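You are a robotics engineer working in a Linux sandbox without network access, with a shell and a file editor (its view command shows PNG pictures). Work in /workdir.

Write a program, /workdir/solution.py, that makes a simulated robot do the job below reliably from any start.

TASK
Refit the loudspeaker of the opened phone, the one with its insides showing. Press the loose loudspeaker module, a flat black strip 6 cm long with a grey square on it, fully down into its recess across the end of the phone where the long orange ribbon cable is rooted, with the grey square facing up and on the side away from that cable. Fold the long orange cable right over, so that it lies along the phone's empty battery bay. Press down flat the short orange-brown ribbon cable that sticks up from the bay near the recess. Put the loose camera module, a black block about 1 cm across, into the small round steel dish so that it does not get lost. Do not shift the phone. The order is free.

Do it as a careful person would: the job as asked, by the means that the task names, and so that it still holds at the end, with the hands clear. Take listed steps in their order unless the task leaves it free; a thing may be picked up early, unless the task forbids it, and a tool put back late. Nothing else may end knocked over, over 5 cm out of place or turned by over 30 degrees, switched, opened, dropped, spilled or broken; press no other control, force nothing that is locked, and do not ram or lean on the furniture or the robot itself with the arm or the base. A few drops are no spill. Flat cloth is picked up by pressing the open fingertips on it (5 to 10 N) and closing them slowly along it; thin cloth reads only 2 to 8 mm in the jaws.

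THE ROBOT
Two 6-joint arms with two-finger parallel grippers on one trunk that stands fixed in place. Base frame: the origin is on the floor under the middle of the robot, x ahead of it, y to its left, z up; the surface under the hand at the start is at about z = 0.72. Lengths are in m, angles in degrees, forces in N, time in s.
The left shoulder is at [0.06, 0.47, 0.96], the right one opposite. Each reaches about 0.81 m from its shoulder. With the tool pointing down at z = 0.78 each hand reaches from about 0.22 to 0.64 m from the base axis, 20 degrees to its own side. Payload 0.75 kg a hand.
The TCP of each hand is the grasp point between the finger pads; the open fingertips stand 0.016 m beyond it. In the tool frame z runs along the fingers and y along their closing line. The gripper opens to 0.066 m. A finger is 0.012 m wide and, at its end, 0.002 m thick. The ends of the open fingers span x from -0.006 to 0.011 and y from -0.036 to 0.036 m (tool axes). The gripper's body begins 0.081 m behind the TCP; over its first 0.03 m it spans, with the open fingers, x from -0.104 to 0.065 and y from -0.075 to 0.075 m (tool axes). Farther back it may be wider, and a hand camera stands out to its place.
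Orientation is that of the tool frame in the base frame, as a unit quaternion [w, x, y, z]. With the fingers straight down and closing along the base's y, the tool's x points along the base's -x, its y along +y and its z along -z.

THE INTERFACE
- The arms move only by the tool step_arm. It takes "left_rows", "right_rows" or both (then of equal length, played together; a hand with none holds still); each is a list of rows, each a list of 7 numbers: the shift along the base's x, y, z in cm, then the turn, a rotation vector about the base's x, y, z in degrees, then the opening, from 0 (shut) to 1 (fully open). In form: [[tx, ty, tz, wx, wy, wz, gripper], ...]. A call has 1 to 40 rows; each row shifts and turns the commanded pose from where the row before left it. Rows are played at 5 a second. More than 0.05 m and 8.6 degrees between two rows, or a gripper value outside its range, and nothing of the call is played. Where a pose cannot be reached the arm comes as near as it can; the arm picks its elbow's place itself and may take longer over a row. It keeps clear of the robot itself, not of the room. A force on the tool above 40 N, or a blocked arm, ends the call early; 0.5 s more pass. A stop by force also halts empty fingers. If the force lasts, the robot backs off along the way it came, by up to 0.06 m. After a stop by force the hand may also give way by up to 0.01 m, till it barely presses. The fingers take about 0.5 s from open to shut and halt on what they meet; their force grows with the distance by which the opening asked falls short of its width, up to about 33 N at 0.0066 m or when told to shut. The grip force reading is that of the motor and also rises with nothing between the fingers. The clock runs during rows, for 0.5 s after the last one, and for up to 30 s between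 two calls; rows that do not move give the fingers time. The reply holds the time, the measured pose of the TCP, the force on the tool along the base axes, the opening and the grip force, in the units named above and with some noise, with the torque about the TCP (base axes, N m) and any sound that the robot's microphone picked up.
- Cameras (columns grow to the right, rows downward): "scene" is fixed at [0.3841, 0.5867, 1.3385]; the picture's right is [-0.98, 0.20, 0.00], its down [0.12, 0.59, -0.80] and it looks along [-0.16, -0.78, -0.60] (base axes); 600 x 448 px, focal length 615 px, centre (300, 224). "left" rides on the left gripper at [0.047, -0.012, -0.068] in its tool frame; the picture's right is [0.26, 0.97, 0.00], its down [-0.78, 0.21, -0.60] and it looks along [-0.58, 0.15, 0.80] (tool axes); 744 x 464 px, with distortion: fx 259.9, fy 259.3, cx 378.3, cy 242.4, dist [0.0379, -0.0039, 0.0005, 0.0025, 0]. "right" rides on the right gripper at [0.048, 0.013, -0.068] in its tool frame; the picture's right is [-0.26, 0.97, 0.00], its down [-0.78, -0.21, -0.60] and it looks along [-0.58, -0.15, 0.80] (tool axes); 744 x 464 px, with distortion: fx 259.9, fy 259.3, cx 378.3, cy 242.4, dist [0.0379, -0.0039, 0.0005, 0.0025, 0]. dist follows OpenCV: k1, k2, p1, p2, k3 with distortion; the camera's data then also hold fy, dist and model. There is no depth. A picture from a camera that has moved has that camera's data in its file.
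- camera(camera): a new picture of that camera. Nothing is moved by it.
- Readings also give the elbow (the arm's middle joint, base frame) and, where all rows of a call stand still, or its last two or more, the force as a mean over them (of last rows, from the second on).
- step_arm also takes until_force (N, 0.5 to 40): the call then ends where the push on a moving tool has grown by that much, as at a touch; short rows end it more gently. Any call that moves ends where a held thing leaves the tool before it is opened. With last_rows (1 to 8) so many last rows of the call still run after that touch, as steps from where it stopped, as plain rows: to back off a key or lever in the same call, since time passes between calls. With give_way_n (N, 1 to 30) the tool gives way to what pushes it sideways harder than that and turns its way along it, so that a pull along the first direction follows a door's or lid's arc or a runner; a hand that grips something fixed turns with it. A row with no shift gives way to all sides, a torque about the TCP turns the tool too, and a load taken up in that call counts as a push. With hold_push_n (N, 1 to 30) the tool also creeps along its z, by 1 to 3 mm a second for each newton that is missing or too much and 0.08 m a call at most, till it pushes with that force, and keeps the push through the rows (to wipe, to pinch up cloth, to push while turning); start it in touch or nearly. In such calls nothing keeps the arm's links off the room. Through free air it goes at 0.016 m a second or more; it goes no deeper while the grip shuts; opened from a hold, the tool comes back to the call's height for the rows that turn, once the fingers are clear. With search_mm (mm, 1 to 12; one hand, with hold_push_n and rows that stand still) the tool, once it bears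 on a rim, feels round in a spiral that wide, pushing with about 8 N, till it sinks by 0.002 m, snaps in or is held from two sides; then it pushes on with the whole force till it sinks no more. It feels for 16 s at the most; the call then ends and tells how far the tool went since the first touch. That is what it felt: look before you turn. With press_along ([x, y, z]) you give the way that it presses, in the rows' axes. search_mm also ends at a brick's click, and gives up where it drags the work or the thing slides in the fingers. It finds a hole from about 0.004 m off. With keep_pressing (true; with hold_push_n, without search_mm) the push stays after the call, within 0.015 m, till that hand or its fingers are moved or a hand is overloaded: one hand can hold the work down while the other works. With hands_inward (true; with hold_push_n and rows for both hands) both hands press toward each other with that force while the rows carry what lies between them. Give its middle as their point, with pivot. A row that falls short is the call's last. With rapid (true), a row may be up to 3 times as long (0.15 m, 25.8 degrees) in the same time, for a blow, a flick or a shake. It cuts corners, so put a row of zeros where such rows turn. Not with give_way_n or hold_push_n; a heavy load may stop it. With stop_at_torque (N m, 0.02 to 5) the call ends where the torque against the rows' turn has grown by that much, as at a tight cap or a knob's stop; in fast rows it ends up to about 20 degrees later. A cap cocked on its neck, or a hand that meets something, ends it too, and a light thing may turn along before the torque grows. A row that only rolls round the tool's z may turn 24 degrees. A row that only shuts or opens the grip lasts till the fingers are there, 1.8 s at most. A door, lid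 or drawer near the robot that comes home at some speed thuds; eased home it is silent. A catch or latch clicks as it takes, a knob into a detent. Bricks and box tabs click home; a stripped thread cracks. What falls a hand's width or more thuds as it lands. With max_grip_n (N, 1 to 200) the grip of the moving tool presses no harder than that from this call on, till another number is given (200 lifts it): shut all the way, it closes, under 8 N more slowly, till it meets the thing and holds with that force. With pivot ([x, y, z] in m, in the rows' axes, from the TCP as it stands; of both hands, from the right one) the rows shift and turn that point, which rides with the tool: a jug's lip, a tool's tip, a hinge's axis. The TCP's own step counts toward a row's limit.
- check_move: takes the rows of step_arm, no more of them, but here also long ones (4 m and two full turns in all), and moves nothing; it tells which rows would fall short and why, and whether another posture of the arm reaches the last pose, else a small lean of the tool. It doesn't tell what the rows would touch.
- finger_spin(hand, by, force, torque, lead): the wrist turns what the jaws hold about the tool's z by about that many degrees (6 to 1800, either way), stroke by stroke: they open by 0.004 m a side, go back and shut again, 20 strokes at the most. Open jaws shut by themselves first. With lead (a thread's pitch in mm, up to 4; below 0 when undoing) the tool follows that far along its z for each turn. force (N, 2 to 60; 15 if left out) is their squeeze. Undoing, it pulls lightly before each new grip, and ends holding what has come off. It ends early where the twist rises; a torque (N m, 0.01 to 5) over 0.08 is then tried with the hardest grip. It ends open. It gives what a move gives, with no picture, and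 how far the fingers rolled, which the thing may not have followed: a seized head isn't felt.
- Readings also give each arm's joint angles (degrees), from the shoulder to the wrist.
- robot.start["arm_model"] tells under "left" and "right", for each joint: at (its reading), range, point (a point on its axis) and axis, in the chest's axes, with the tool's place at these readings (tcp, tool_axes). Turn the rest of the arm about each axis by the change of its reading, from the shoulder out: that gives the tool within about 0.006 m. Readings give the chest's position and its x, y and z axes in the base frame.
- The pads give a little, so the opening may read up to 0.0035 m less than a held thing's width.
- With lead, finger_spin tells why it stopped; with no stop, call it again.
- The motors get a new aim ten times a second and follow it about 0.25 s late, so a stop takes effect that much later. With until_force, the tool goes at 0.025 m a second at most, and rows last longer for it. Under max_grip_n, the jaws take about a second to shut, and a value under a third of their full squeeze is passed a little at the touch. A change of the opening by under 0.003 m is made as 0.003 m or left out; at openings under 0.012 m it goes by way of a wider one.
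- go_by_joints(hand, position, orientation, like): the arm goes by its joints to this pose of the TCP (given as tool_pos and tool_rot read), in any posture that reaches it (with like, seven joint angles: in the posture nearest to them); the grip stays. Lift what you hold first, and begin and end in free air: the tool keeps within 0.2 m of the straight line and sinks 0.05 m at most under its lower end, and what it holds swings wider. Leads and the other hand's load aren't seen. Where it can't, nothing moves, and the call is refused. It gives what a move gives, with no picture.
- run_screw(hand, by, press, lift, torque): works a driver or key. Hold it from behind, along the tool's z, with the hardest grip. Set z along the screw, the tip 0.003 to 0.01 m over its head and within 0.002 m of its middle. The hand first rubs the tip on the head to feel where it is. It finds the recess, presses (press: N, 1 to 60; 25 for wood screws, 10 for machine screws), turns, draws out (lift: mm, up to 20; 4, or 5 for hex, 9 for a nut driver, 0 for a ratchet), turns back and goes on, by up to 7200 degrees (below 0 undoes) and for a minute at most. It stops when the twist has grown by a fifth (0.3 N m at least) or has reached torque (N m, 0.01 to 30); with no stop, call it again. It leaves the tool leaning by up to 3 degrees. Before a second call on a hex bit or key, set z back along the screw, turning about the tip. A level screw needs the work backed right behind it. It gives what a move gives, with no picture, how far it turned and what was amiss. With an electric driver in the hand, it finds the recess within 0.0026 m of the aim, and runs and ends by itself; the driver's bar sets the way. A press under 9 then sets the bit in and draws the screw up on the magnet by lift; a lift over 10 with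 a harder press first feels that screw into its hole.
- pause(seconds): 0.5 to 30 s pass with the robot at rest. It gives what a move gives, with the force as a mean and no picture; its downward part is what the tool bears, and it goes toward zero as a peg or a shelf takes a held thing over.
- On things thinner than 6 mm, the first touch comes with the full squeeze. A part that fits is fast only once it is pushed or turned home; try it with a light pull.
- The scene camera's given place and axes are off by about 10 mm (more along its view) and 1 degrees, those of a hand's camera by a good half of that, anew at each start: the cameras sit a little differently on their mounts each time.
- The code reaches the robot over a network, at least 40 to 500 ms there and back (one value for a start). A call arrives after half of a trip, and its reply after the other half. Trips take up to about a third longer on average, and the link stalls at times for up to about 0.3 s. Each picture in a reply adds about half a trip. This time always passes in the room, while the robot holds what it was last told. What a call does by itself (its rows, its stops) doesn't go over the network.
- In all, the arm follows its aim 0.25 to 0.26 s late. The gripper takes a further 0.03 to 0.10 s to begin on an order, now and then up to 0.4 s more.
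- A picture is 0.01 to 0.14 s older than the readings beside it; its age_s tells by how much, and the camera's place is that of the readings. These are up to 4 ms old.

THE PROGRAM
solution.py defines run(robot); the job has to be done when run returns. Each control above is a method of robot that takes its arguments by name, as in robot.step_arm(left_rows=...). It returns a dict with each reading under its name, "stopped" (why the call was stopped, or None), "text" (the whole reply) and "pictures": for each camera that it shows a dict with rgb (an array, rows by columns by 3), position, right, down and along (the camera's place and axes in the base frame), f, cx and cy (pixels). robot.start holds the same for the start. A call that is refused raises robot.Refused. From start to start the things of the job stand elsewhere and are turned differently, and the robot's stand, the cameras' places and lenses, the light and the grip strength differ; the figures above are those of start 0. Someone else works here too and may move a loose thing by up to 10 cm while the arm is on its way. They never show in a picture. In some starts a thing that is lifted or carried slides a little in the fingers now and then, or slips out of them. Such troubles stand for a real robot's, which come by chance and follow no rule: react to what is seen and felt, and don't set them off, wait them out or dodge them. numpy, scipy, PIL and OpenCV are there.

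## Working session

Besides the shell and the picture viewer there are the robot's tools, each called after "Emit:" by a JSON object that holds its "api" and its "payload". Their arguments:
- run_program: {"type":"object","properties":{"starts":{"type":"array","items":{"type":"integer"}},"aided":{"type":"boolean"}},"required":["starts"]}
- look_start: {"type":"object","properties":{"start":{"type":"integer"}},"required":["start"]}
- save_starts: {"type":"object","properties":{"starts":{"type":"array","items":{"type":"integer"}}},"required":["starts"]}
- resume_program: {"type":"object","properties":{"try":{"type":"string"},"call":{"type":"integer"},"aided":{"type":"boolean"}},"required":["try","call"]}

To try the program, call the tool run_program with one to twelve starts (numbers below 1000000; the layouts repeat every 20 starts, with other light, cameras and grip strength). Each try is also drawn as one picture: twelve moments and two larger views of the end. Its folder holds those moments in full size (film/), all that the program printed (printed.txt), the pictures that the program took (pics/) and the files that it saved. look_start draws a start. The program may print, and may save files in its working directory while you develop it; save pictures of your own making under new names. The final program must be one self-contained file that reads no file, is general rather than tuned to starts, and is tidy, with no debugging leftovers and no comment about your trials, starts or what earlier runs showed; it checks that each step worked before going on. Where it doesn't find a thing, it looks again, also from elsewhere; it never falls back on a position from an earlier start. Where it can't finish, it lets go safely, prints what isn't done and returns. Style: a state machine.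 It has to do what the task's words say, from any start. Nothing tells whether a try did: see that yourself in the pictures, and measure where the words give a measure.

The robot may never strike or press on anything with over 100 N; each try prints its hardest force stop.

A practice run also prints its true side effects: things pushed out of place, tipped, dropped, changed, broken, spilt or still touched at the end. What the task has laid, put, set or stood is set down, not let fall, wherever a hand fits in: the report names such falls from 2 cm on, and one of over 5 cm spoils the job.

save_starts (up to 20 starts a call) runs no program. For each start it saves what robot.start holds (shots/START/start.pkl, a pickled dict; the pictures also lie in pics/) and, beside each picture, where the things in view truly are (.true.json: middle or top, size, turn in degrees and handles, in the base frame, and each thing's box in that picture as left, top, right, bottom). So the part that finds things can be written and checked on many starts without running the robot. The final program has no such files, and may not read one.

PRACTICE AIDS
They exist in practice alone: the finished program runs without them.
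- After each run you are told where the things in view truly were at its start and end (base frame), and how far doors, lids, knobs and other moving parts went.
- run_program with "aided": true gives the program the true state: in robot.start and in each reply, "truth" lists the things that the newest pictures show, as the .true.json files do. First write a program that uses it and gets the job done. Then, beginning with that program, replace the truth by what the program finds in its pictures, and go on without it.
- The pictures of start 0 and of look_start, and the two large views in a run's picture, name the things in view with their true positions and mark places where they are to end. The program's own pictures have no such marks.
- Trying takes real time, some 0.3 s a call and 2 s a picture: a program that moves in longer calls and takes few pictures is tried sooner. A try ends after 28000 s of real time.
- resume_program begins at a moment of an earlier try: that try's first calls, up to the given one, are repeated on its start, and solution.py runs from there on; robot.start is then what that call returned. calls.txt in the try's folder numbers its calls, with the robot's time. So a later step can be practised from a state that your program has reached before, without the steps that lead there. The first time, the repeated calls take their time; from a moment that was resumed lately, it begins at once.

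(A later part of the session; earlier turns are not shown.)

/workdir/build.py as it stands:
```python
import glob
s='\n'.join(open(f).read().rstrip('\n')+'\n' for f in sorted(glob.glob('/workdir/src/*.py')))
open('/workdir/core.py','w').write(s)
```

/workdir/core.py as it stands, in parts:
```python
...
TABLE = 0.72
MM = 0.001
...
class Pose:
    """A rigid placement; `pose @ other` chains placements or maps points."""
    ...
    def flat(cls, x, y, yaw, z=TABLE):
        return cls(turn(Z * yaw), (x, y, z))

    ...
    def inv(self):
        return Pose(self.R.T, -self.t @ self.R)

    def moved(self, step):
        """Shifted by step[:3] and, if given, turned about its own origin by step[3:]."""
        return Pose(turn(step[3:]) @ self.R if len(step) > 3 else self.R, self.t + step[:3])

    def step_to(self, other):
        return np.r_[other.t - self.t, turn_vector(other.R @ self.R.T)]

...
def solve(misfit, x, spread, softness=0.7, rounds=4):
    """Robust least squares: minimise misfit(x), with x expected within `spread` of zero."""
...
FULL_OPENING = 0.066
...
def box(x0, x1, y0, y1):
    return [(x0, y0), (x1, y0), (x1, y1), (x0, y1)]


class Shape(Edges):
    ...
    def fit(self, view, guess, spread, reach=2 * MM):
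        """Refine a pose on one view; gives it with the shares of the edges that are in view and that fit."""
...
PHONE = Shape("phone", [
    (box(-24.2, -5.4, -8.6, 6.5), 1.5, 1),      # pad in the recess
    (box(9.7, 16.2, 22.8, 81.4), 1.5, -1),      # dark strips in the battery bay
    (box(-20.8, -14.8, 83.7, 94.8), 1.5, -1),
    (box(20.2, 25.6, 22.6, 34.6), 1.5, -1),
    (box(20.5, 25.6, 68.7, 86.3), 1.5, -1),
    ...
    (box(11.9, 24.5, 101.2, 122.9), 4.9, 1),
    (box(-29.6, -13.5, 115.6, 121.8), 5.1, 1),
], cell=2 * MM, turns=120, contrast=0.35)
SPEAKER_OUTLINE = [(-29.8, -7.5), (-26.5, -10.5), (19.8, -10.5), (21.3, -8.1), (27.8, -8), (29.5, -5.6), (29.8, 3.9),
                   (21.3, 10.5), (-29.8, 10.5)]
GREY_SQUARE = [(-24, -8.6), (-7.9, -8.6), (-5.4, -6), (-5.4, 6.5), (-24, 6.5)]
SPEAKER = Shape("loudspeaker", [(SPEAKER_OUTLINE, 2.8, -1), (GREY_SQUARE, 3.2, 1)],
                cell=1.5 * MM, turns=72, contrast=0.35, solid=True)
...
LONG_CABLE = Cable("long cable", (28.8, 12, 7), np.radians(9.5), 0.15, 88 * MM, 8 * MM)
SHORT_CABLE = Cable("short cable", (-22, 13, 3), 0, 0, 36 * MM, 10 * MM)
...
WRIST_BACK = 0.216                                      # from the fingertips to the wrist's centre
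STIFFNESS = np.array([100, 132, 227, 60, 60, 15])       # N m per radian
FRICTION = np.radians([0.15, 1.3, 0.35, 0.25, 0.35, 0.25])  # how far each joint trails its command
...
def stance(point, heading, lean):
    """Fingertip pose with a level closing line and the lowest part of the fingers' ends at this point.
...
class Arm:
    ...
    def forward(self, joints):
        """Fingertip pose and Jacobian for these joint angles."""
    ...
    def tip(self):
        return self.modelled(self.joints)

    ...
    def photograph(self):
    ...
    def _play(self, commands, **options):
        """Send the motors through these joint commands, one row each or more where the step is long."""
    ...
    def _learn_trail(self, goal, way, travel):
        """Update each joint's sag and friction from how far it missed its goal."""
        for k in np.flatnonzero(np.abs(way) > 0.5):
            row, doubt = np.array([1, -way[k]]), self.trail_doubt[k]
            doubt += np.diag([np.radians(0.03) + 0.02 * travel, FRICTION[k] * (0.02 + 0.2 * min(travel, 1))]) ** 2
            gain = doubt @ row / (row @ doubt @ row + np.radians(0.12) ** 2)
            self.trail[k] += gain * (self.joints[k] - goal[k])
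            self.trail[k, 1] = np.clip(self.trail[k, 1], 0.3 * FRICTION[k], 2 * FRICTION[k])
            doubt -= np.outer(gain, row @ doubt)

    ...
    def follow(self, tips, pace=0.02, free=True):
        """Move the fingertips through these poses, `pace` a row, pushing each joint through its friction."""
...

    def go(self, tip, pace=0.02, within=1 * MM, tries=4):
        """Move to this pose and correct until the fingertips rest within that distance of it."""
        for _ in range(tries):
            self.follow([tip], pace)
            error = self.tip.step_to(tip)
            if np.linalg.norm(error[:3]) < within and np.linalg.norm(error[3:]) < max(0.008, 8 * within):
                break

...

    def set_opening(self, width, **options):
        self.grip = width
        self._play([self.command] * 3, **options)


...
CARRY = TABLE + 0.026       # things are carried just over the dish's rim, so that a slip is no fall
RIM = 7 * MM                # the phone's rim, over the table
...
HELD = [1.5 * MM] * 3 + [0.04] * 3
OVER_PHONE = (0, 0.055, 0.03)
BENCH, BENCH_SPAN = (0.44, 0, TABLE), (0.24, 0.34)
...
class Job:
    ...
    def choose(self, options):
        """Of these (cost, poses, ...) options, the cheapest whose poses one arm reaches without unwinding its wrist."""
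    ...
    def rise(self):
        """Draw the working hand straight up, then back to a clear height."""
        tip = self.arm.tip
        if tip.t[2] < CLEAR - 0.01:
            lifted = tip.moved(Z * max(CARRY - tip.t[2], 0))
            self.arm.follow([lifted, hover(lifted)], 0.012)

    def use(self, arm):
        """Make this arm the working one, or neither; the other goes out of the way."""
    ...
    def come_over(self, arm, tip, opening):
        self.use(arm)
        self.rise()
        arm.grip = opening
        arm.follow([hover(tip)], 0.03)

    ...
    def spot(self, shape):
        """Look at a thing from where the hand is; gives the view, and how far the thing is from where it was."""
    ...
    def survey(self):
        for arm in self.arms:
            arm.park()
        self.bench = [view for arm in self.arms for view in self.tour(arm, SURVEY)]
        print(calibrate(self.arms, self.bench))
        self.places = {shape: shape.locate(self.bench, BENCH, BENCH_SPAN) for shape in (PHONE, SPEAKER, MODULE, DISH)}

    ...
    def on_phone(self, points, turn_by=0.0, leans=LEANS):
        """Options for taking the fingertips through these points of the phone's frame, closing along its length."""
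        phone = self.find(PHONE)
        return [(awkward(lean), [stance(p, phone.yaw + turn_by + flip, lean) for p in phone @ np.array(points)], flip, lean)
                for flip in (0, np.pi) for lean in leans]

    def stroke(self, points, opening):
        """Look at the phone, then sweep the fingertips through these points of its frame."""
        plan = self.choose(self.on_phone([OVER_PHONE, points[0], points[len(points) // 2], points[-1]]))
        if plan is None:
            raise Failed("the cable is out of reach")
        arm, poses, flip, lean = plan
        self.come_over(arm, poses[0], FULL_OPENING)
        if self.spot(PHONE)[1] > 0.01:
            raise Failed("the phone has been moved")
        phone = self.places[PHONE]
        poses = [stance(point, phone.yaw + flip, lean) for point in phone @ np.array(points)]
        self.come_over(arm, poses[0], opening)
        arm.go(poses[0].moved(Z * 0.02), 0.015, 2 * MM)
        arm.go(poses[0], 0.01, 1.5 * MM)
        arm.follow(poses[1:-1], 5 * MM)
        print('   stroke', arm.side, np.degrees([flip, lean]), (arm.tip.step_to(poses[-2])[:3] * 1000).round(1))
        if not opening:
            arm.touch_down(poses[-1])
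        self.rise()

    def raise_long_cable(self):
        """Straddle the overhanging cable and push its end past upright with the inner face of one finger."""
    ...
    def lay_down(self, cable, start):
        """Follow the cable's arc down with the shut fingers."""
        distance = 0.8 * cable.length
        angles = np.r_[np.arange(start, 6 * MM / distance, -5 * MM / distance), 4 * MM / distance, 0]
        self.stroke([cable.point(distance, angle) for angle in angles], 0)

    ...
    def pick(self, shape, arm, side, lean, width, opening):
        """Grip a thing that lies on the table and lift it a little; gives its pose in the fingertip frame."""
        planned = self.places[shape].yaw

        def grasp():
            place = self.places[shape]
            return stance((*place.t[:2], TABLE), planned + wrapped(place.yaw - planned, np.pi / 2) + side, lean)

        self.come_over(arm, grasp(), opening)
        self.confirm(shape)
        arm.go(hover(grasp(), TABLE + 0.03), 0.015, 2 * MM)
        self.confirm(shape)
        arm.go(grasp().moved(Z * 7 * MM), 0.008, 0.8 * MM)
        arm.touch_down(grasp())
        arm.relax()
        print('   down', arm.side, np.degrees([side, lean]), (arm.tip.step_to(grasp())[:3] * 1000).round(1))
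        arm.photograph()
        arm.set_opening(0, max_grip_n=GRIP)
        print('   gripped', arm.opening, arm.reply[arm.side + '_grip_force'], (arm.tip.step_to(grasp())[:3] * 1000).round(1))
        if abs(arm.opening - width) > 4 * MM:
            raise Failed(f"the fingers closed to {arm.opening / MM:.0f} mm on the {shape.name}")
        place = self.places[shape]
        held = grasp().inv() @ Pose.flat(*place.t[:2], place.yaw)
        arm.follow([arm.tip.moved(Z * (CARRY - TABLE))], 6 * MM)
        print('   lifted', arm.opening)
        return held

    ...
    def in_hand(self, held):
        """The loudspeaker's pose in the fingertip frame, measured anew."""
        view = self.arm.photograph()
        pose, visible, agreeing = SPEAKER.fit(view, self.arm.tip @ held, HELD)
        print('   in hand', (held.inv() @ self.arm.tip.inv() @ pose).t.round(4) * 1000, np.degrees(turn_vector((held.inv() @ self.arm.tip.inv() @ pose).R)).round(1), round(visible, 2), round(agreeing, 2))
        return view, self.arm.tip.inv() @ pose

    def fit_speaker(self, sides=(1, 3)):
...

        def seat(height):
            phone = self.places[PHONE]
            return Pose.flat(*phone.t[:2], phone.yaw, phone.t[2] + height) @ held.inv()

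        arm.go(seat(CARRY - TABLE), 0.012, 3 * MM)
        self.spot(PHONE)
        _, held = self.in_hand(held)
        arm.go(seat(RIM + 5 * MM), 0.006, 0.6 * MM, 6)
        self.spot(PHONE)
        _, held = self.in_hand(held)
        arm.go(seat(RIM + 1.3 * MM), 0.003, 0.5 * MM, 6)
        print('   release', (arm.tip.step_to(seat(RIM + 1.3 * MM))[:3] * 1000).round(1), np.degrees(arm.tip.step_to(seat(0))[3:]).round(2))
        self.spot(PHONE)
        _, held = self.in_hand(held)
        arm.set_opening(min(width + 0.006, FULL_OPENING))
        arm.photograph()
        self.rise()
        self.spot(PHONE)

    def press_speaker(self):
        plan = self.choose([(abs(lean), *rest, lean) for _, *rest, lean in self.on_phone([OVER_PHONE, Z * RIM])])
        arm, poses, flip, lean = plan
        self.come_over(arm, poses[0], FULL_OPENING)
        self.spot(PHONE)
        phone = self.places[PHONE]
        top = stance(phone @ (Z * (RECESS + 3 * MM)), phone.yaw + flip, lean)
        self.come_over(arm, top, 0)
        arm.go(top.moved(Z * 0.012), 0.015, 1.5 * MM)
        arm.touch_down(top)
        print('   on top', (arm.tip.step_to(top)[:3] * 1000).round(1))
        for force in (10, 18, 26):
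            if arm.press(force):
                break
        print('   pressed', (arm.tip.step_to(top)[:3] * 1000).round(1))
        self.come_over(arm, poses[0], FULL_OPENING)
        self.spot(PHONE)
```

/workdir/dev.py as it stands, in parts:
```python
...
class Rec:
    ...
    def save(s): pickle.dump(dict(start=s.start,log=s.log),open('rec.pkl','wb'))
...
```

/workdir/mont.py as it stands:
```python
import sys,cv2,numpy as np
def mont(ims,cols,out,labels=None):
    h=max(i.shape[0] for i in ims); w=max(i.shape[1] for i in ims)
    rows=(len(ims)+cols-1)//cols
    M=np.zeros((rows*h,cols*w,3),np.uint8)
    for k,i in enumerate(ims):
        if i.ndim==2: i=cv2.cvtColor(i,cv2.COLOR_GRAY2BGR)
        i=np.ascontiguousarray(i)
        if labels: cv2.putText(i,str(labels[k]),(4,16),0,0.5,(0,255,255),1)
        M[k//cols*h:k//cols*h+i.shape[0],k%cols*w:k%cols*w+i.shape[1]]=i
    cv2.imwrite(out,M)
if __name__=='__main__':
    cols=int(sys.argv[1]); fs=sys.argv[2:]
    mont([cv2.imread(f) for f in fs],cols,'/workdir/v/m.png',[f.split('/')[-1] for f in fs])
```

```bash
cd /workdir && python3 - <<'EOF'
p='src/25_things.py'; s=open(p).read()
s=s.replace("""    (box(-29.6, -13.5, 115.6, 121.8), 5.1, 1),
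""","""    (box(-29.6, -13.5, 115.6, 121.8), 5.1, 1),
    ([(-24, -13.8), (28, -13.8)], 6.5, -1),     # rim of the recess
    ([(-32.8, 9), (-32.8, -5)], 6.6, -1),
""")
open(p,'w').write(s)
p='src/30_arm.py'; s=open(p).read()
old=s[s.index("    def go(self"):s.index("    def set_opening(self")]
new='''    def go(self, tip, pace=0.02, within=2 * MM):
        """Move to this pose and correct until the fingertips rest within that distance of it, sideways."""
        self.follow([tip], pace)
        for _ in range(24):
            error = self.tip.step_to(tip)
            aside = np.linalg.norm(error[:2])
            if abs(error[2]) > max(within, 1.3 * MM) or aside > 4 * MM:
                self.follow([tip], pace)
            elif aside > within or abs(error[5]) * 0.03 > 0.5 * within:
                self._nudge(error)
            else:
                print('      go', _, (error[:3] * 1000).round(1), np.degrees(error[3:]).round(1))
                return
        print('      go FAILED', (error[:3] * 1000).round(1), np.degrees(error[3:]).round(1))

    def _nudge(self, error):
        """Take out most of a small error: sideways with the wrist, whose joints stick least, in height with the shoulder."""
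        J, share = self.forward(self.joints)[1], np.array([0.2, 0, 0, 1, 1, 1])
        step = 0.6 * share * (np.linalg.pinv(J[[0, 1, 5]] * share) @ error[[0, 1, 5]])
        step[1] = 0.5 * error[2] / J[2, 1]
        self._play([self.command + step])

    def touch_down(self, tip):
        """Lower the fingertips onto the surface that is expected at this pose, till they sink no farther."""
        self.follow([tip.moved(Z * MM)], 5 * MM, free=False)
        for _ in range(5):
            before = self.tip.t[2]
            self._play([self.command + self._yield(-Z * 2)] * 2)
            print('      sink', ((self.tip.t - tip.t) * 1000).round(1), self.force)
            if before - self.tip.t[2] < 0.25 * MM:
                return

    def relax(self):
        """Stop pushing, and stay put."""
        self._play([self.joints - self.trail[:, 0]])

    def lift_off(self):
        """Leave a surface by the shoulder alone, so that the fingertips do not drag on it."""
        self._play([self.joints - self.trail[:, 0] - np.eye(6)[1] * (self.trail[1, 1] + 0.015)] * 2)

    def _yield(self, force):
        """By how much the joints' commands must lead for the fingertips to exert this force."""
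        return self.forward(self.joints)[1][:3].T @ force / STIFFNESS

    def push(self, force):
        """Add this much to the downward push."""
        self._play([self.command + self._yield(-Z * force)] * 4)
        print('   push', force, self.force, (self.tip.t * 1000).round(1))

'''
s=s.replace(old,new)
s=s.replace("STIFFNESS = np.array([100, 132, 227, 60, 60, 15])  ","STIFFNESS = np.array([150, 200, 340, 90, 90, 22])  ")
s=s.replace("""            doubt += np.diag([np.radians(0.03) + 0.02 * travel,""","""            doubt += np.diag([np.radians(0.02) + 0.02 * travel,""")
s=s.replace("(row @ doubt @ row + np.radians(0.12) ** 2)","(row @ doubt @ row + JITTER[k] ** 2)")
s=s.replace("SPARE = ","JITTER = np.radians([0.1, 0.25, 0.4, 0.15, 0.3, 0.2])   # scatter of where each joint comes to rest\nSPARE = ")
open(p,'w').write(s)
p='src/40_job.py'; s=open(p).read()
s=s.replace("""            arm.touch_down(poses[-1])
""","""            arm.touch_down(poses[-1])
            arm.lift_off()
""")
s=s.replace("arm.go(grasp().moved(Z * 7 * MM), 0.008, 0.8 * MM)","arm.go(grasp().moved(Z * 7 * MM), 0.008, 0.7 * MM)")
old=s[s.index("        def seat(height):"):]
new='''        def seat(height):
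            return Pose.flat(*(self.places[PHONE] @ SEAT)[:2], self.places[PHONE].yaw, self.places[PHONE].t[2] + height) @ held.inv()

        arm.go(seat(CARRY - TABLE), 0.012, 3 * MM)
        view, held = self.in_hand(held)
        self.places[PHONE] = PHONE.fit(view, self.places[PHONE], NEAR)[0]
        print('   phone', (self.places[PHONE].t * 1000).round(1))
        arm.go(seat(RIM + 2 * MM), 0.006, 0.5 * MM)
        view, held = self.in_hand(held)
        self.places[PHONE] = PHONE.fit(view, self.places[PHONE], NEAR)[0]
        print('   phone', (self.places[PHONE].t * 1000).round(1))
        arm.go(seat(RIM + 2 * MM), 0.003, 0.3 * MM)
        view, held = self.in_hand(held)
        self.places[PHONE] = PHONE.fit(view, self.places[PHONE], NEAR)[0]
        print('   release', (self.places[PHONE].inv() @ (arm.tip @ held).t * 1000).round(1))
        arm.set_opening(min(width + 0.006, FULL_OPENING))
        self.seated()
        self.rise()

    def seated(self):
        view = self.arm.photograph()
        phone = PHONE.fit(view, self.places[PHONE], NEAR)[0]
        pose, visible, agreeing = SPEAKER.fit(view, phone @ Pose(t=np.add(SEAT, Z * 2 * MM)), [2 * MM, 2 * MM, 0.05 * MM, 0.001, 0.001, 0.03])
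        rel = phone.inv() @ pose
        print('   seated?', (phone.t * 1000).round(1), (rel.t * 1000).round(1), np.degrees(rel.yaw).round(1), round(visible, 2), round(agreeing, 2))
        self.places[PHONE] = phone

    def press_speaker(self):
        plan = self.choose([(abs(lean), *rest, lean) for _, *rest, lean in self.on_phone([OVER_PHONE, Z * RIM], -np.pi / 2)])
        arm, poses, flip, lean = plan
        flip -= np.pi / 2
        self.come_over(arm, poses[1], FULL_OPENING)
        self.spot(PHONE)

        def top():
            phone = self.places[PHONE]
            return stance(phone @ np.add(SEAT, Z * 5 * MM), phone.yaw + flip, lean)

        def look():
            arm.grip = FULL_OPENING
            arm.go(top().moved(Z * 0.03), 0.015, 3 * MM)
            self.seated()

        def down():
            arm.grip = 0
            arm.go(top().moved(Z * 0.008), 0.015, 1 * MM)
            arm.touch_down(top())

        def drag(way):
            down()
            for k in range(3):
                arm._play([arm.command + np.linalg.solve(arm.forward(arm.joints)[1], np.r_[way * 1.5 * MM, 0, 0, 0])] * 2)
            print('   dragged', (arm.tip.step_to(top())[:3] * -1000).round(1))
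            arm.lift_off()
            look()

        look()
        for way in (Y, -Y, X, -X):
            drag(way)
        down()
        for force in (8, 8, 6):
            arm.push(force)
        arm.relax()
        arm.lift_off()
        look()
        for way in (Y, X):
            drag(way)
        self.rise()
'''
s=s.replace(old,new)
s=s.replace("OVER_PHONE = (","SEAT = (0, -1.3 * MM, 0)\nNEAR = [2 * MM, 2 * MM, 0.4 * MM, 0.0015, 0.0015, 0.02]\nOVER_PHONE = (",1)
open(p,'w').write(s)
EOF
python3 build.py; cat > solution.py <<'EOF'
import sys,time; sys.path.insert(0,'/workdir')
from core import *
from dev import *
def run(robot):
    R=Rec(robot)
    try: body(R)
    finally: R.save()
def body(robot):
    J=Job(robot); J.survey()
    J.raise_long_cable()
    J.lay_down(LONG_CABLE,np.radians(100))
    J.lay_down(SHORT_CABLE,np.radians(80))
    J.fit_speaker()
    J.press_speaker()
    J.use(None)
EOF
```

```text
(no output)
```

Emit:
{"api": "run_program", "payload": {"starts": [7], "aided": true}}

```text
start 7: the program ran to its end; ended at 377 s after 203 calls; force stops 0; side effects: none; picture: runs/017_start7/film.png
truly, at the start (base frame, m): old loudspeaker module middle [0.487, 0.05, 0.722], turned -90.0 degrees; phone speaker seat top [0.342, -0.028, 0.722], turned -92.0 degrees; wide orange flat cable middle [0.375, -0.025, 0.742], turned to 60.0 degrees (shut 0.0, open 180.0); short brown flat cable middle [0.321, -0.002, 0.738], turned to 52.0 degrees (shut 0.0, open 100.0); front camera module middle [0.415, 0.019, 0.722], turned 119.0 degrees; steel screw dish middle [0.524, -0.124, 0.728], turned 141.0 degrees; wide cable plug middle [0.389, -0.062, 0.791], turned to -11.0 degrees (shut -25.0, open 1.0); fine tweezer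 leaf middle [0.335, 0.168, 0.724], turned to 8.2 degrees (shut 0.0, open 8.0); fine tweezers middle [0.343, 0.175, 0.724], turned 1.0 degrees; wide cable middle middle [0.382, -0.042, 0.768], turned to -7.1 degrees (shut -25.0, open 1.0); opened phone middle [0.346, 0.033, 0.724], turned -92.0 degrees; precision screwdriver middle [0.389, 0.194, 0.726], turned -37.0 degrees; perforated tweezer leaf middle [0.341, 0.207, 0.726], turned to 1.7 degrees (shut 0.0, open 2.0); perforated tweezers middle [0.333, 0.212, 0.723], turned 147.0 degrees; swivel cap middle [0.435, 0.158, 0.728], turned to 0.0 degrees (shut 0.0, open 360.0); ribbed pry tool middle [0.351, 0.235, 0.724], turned 171.0 degrees
truly, at the end (base frame, m): old loudspeaker module middle [0.344, -0.028, 0.724], turned -89.0 degrees; phone speaker seat top [0.345, -0.028, 0.722], turned -91.0 degrees; wide orange flat cable middle [0.374, 0.001, 0.727], turned to 180.0 degrees (shut 0.0, open 180.0); short brown flat cable middle [0.324, 0.005, 0.723], turned to -0.0 degrees (shut 0.0, open 100.0); front camera module middle [0.415, 0.019, 0.722], turned 119.0 degrees; steel screw dish middle [0.524, -0.124, 0.728], turned 141.0 degrees; ports drawer middle [0.549, -0.333, 0.839], slid to 0.0 (shut 0.0, open 0.105); old blue toothbrush middle [0.347, 0.304, 0.727], turned -90.0 degrees; small parts cabinet middle [0.545, -0.42, 0.798], turned 90.0 degrees; navy tin lid middle [0.449, 0.283, 0.736], turned -90.0 degrees; screen cleaner spray middle [0.49, 0.475, 0.832], turned 0.0 degrees; brackets drawer middle [0.549, -0.333, 0.788], slid to 0.0 (shut 0.0, open 0.105); navy tip cleaner tin middle [0.449, 0.283, 0.73], turned -90.0 degrees; amber heat tape roll middle [0.483, 0.308, 0.74], turned -90.0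 degrees; ribbed pry tool middle [0.351, 0.235, 0.724], turned 171.0 degrees; solder paste box middle [0.478, 0.263, 0.738], turned -115.0 degrees
truly, parts that move: wide orange flat cable turns from 0 (shut) to 180 (open) degrees: 60 at the start, 60 to 180 on the way, 180 at the end; short brown flat cable turns from 0 (shut) to 100 (open) degrees: 52 at the start, -0 to 52 on the way, -0 at the end; wide cable plug turns from -25 (shut) to 1 (open) degrees: -11 at the start, -11 to -3.3 on the way, -3.3 at the end; fine tweezer leaf turns from 0 (shut) to 8 (open) degrees: 8.2 at the start, 8.2 to 8.2 on the way, 8.2 at the end; wide cable middle turns from -25 (shut) to 1 (open) degrees: -7.1 at the start, -7.1 to 1 on the way, 1 at the end; perforated tweezer leaf turns from 0 (shut) to 2 (open) degrees: 1.7 at the start, 1.7 to 1.7 on the way, 1.7 at the end; swivel cap turns from 0 (shut) to 360 (open) degrees: 0 at the start, 0 to 0 on the way, 0 at the end; screen cleaner spray trigger turns from 0 (shut) to 20 (open) degrees: -0 at the start, -0 to -0 on the way, -0 at the end
, None)
      go 1 [ 2.6 -0.9 -1.3] [-0.2  0.  -0.2]
   seated? [342.8 -19.  719.5] [ 1.3 -1.2  2.1] -3.7 1.0 0.3
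      go 0 [-0.3  0.2 -1. ] [-0.1 -0.  -0.2]
      sink [-0.2  0.   0.7] [  9.9 -15.8   7.4]
      sink [-0.2 -0.   0.7] [  5.7 -10.2  11.2]
   [call 133 truth] seat=(0.341, -0.024, 0.722, -91.0, None)
   [call 135 truth] spk=(0.34, -0.025, 0.724, -90.0, 0) seat=(0.342, -0.025, 0.722, -91.0, None)
   dragged [ 0.8 -2.   0.7]
   [call 136 truth] seat=(0.342, -0.026, 0.722, -91.0, None)
      go 0 [ 0.8 -0.1  2.5] [-0.1 -0.2 -0.2]
   seated? [343.9 -19.2 718.9] [-2.6 -1.4  2.2] 1.4 1.0 0.51
      go 2 [0.9 0.2 0.9] [ 0.1 -0.2  0.1]
   [call 143 truth] spk=(0.341, -0.026, 0.724, -90.0, 0)
      sink [-0.5 -0.9  1.6] [-9.6 17.   5.6]
   [call 146 truth] spk=(0.342, -0.027, 0.724, -89.0, 0) seat=(0.343, -0.027, 0.722, -91.0, None)
   dragged [ 0.7 -1.3  1.4]
      go 2 [ 0.1  0.7 -2.3] [ 0.1  0.2 -0. ]
   seated? [345.3 -20.6 718.8] [-2.4 -1.8  2.2] 1.3 1.0 0.49
      go 2 [-0.3  0.3 -0.1] [ 0.1 -0.   0.2]
      sink [ 1.1 -0.3  1.4] [-11.2  20.5  10.2]
   dragged [ 1.1 -0.4  1.4]
      go 0 [-0.  -0.9  1.2] [0.  0.1 0. ]
   seated? [345.2 -20.6 718.7] [-2.4 -1.8  2.1] 1.3 1.0 0.51
      go 3 [ 0.3 -0.7 -0.1] [-0.1 -0.2  0.2]
   [call 168 truth] spk=(0.342, -0.028, 0.724, -89.0, 0)
      sink [ 0.3 -0.3  1.7] [-11.7  20.6   6.6]
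   push 8 [-6.2 12.1 14.6] [345.5 -22.3 725.2]
   push 8 [ 4.  -8.1 22.8] [345.5 -22.4 725.1]
   push 6 [ 3.1 -5.3 27.9] [345.5 -22.5 725. ]
   [call 172 truth] spk=(0.342, -0.027, 0.724, -89.0, 0)
      go 1 [ 1.2 -1.9  2.2] [-0.4 -0.3 -0.3]
   seated? [345.6 -21.2 718.8] [-2.3 -1.9  2.1] 1.1 1.0 0.5
      go 4 [ 0.1  0.  -0.6] [0.  0.1 0. ]
   [call 183 truth] spk=(0.343, -0.028, 0.724, -89.0, 0) seat=(0.344, -0.028, 0.722, -91.0, None)
      sink [-0.  -0.2  1.6] [-12.6  22.1   8.5]
   dragged [ 0.2 -0.2  1.7]
   [call 187 truth] spk=(0.343, -0.027, 0.724, -89.0, 0) seat=(0.344, -0.027, 0.722, -91.0, None)
      go 0 [ 0.5 -1.4  1.1] [-0.  -0.1  0.2]
   seated? [345.8 -21.5 718.8] [-2.2 -1.9  2.1] 1.1 1.0 0.5
      go 3 [-0.2  0.5  0.6] [0.1 0.1 0.2]
   [call 195 truth] spk=(0.343, -0.028, 0.724, -89.0, 0) seat=(0.344, -0.028, 0.722, -91.0, None)
      sink [ 0.6 -0.7  1.5] [-11.5  18.9   7.7]
   [call 198 truth] spk=(0.344, -0.028, 0.724, -89.0, 0) seat=(0.345, -0.028, 0.722, -91.0, None)
   dragged [ 2.3 -1.4  1.6]
      go 0 [ 0.  -0.8  0.6] [-0.4 -0.2  0.1]
   seated? [347.3 -21.9 718.9] [-2.1 -1.9  2.1] 1.2 1.0 0.53
```

```bash
cd /workdir && cat runs/017_start7/printed.txt | head -72 | cut -c1-170; python3 mont.py 2 $(ls runs/017_start7/pics/*.png | tail -11 | sed -n '1p;2p;4p;5p;6p;9p')
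```

```text
   [call 1 truth] spk=(0.487, 0.05, 0.722, -90.0, 0) seat=(0.342, -0.028, 0.722, -92.0, None) root=60.0 short=52.0 mod=(0.415, 0.019, 0.722, 119.0, 0) dish=(0.524, -0.124
(np.float64(0.19836881472553153), [137, 117, 165, 183, 181, 60])
   spot phone [343.5 -23.  718.9] -1.0 1.0 0.99
      go 1 [1.4 1.2 1.4] [ 0.3  0.5 -0.2]
      go 0 [ 0.8  0.1 -0.1] [-0.3 -0.1  0. ]
   [call 37 truth] root=109.2 plug=-9.6 mid=1.0
   stroke right [ 0. 10.] [-3.1  1.  -1.9]
   [call 38 truth] root=109.3
   spot phone [343.  -23.2 718.9] -1.0 1.0 1.0
      go 0 [-0.8 -1.6  0.7] [-0.2 -0.  -0.2]
      go 7 [0.5 0.3 1.2] [-0.1 -0.2  0.1]
   [call 54 truth] root=177.3 short=51.9 plug=-8.3
   stroke left [0. 5.] [ 0.   1.4 -0.8]
   [call 55 truth] root=179.1 plug=-8.2
   [call 56 truth] root=180.0 plug=-3.3
      sink [-0.1  0.4  0.7] [-7.3  9.1  5.3]
      sink [-0.1  0.4  0.5] [ 5.4 -8.1  9.9]
   spot phone [343.1 -23.  718.9] -1.0 1.0 0.95
      go 0 [ 0.2 -0.2  0.4] [-0.   0.3  0. ]
      go 0 [-0.6  1.   1.2] [ 0.2 -0.1  0.1]
   [call 65 truth] short=9.6
   stroke left [0. 5.] [ 1.8  0.3 -1.8]
   [call 66 truth] short=1.2
   [call 67 truth] seat=(0.341, -0.028, 0.722, -92.0, None) short=-0.0
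      sink [-0.4  0.7  0.8] [-7.  12.6  4.4]
   [call 68 truth] seat=(0.342, -0.028, 0.722, -92.0, None)
      sink [-0.1  0.4  0.6] [-8.4 12.4  7.9]
   spot loudspeaker [487.2  55.7 719.9] 0.6 1.0 1.0
      go 0 [ 0.8  1.5 -1.7] [-0.   0.5  0. ]
   spot loudspeaker [487.5  55.9 719.9] 0.7 1.0 1.0
      go 3 [ 0.6 -0.  -0.2] [ 0.  -0.1 -0.1]
      sink [-0.6  0.3 -0.2] [-20.8  17.3   5.3]
      sink [-0.5  0.3 -0.3] [-18.8  16.6   8.7]
   down left [270.   5.] [ 0.1  0.  -0.3]
   gripped 0.0583 19.6 [ 0.   0.2 -0.7]
   [call 85 truth] spk=(0.487, 0.052, 0.744, -90.0, 0)
   lifted 0.0583
   in hand [-0.1 -0.3 -0.9] [-0.3 -0.1  0. ] 0.88 1.0
   [call 87 truth] spk=(0.344, -0.029, 0.749, -92.0, 0)
      go 0 [-1.9  1.  -2.2] [0.3 0.1 0. ]
   in hand [-0.   0.  -0.1] [ 0.3  0.  -0. ] 0.88 0.82
   phone [343.8 -23.6 720.2]
   [call 89 truth] spk=(0.343, -0.03, 0.734, -92.0, 0)
   [call 90 truth] spk=(0.342, -0.03, 0.734, -92.0, 0)
   [call 91 truth] spk=(0.343, -0.03, 0.733, -92.0, 0)
   [call 92 truth] spk=(0.343, -0.03, 0.734, -92.0, 0)
   [call 93 truth] spk=(0.343, -0.03, 0.729, -92.0, 1)
   [call 94 truth] spk=(0.341, -0.028, 0.729, -92.0, 0)
   [call 95 truth] spk=(0.342, -0.028, 0.73, -92.0, 0)
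      go 7 [ 0.2 -0.2 -0.1] [ 0.1 -0.   0. ]
   in hand [ 1.5 -2.9  3.7] [-2.5 -3.3 -2.1] 0.87 0.64
   phone [343.8 -23.5 720.1]
   [call 98 truth] spk=(0.342, -0.028, 0.732, -90.0, 5) seat=(0.341, -0.027, 0.722, -92.0, None)
   [call 99 truth] spk=(0.341, -0.026, 0.725, -90.0, 3) seat=(0.342, -0.026, 0.722, -92.0, None)
   [call 100 truth] spk=(0.34, -0.024, 0.725, -90.0, 3) seat=(0.341, -0.025, 0.722, -91.0, None)
   [call 101 truth] spk=(0.34, -0.025, 0.726, -90.0, 3)
   [call 102 truth] spk=(0.341, -0.026, 0.726, -90.0, 3) seat=(0.342, -0.025, 0.722, -91.0, None)
   [call 104 truth] spk=(0.341, -0.025, 0.725, -90.0, 3)
   [call 105 truth] spk=(0.34, -0.025, 0.727, -90.0, 3)
      go 7 [ 0.2 -0.2 -0.4] [-0.1 -0.1 -0.1]
   in hand [-0.3  0.6 -0.3] [-0.9 -0.6  0.4] 0.87 0.74
   release [-0.7 -2.5  9.1]
   [call 107 truth] spk=(0.34, -0.025, 0.724, -90.0, 0)
   seated? [343.8 -21.  719.3] [-0.5 -1.1  2. ] -3.2 1.0 0.29
   spot phone [343.5 -21.1 720.2] -0.4 1.0 0.88
      go 1 [-0.3  0.8  0.3] [ 0.2  0.  -0.1]
   seated? [343.8 -20.9 720. ] [-2.3 -1.4  2.1] -3.0 1.0 0.36
      go 3 [ 0.9 -0.3  0.4] [-0.4  0.1  0.1]
      sink [-0.4 -0.2  0.3] [-1.4  2.9  6. ]
   [call 121 truth] seat=(0.341, -0.025, 0.722, -91.0, None)
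      sink [-1.   0.4  0.3] [-9.5 16.2  9.8]
   [call 124 truth] spk=(0.34, -0.024, 0.724, -90.0, 0) seat=(0.341, -0.024, 0.722, -91.0, None)
```

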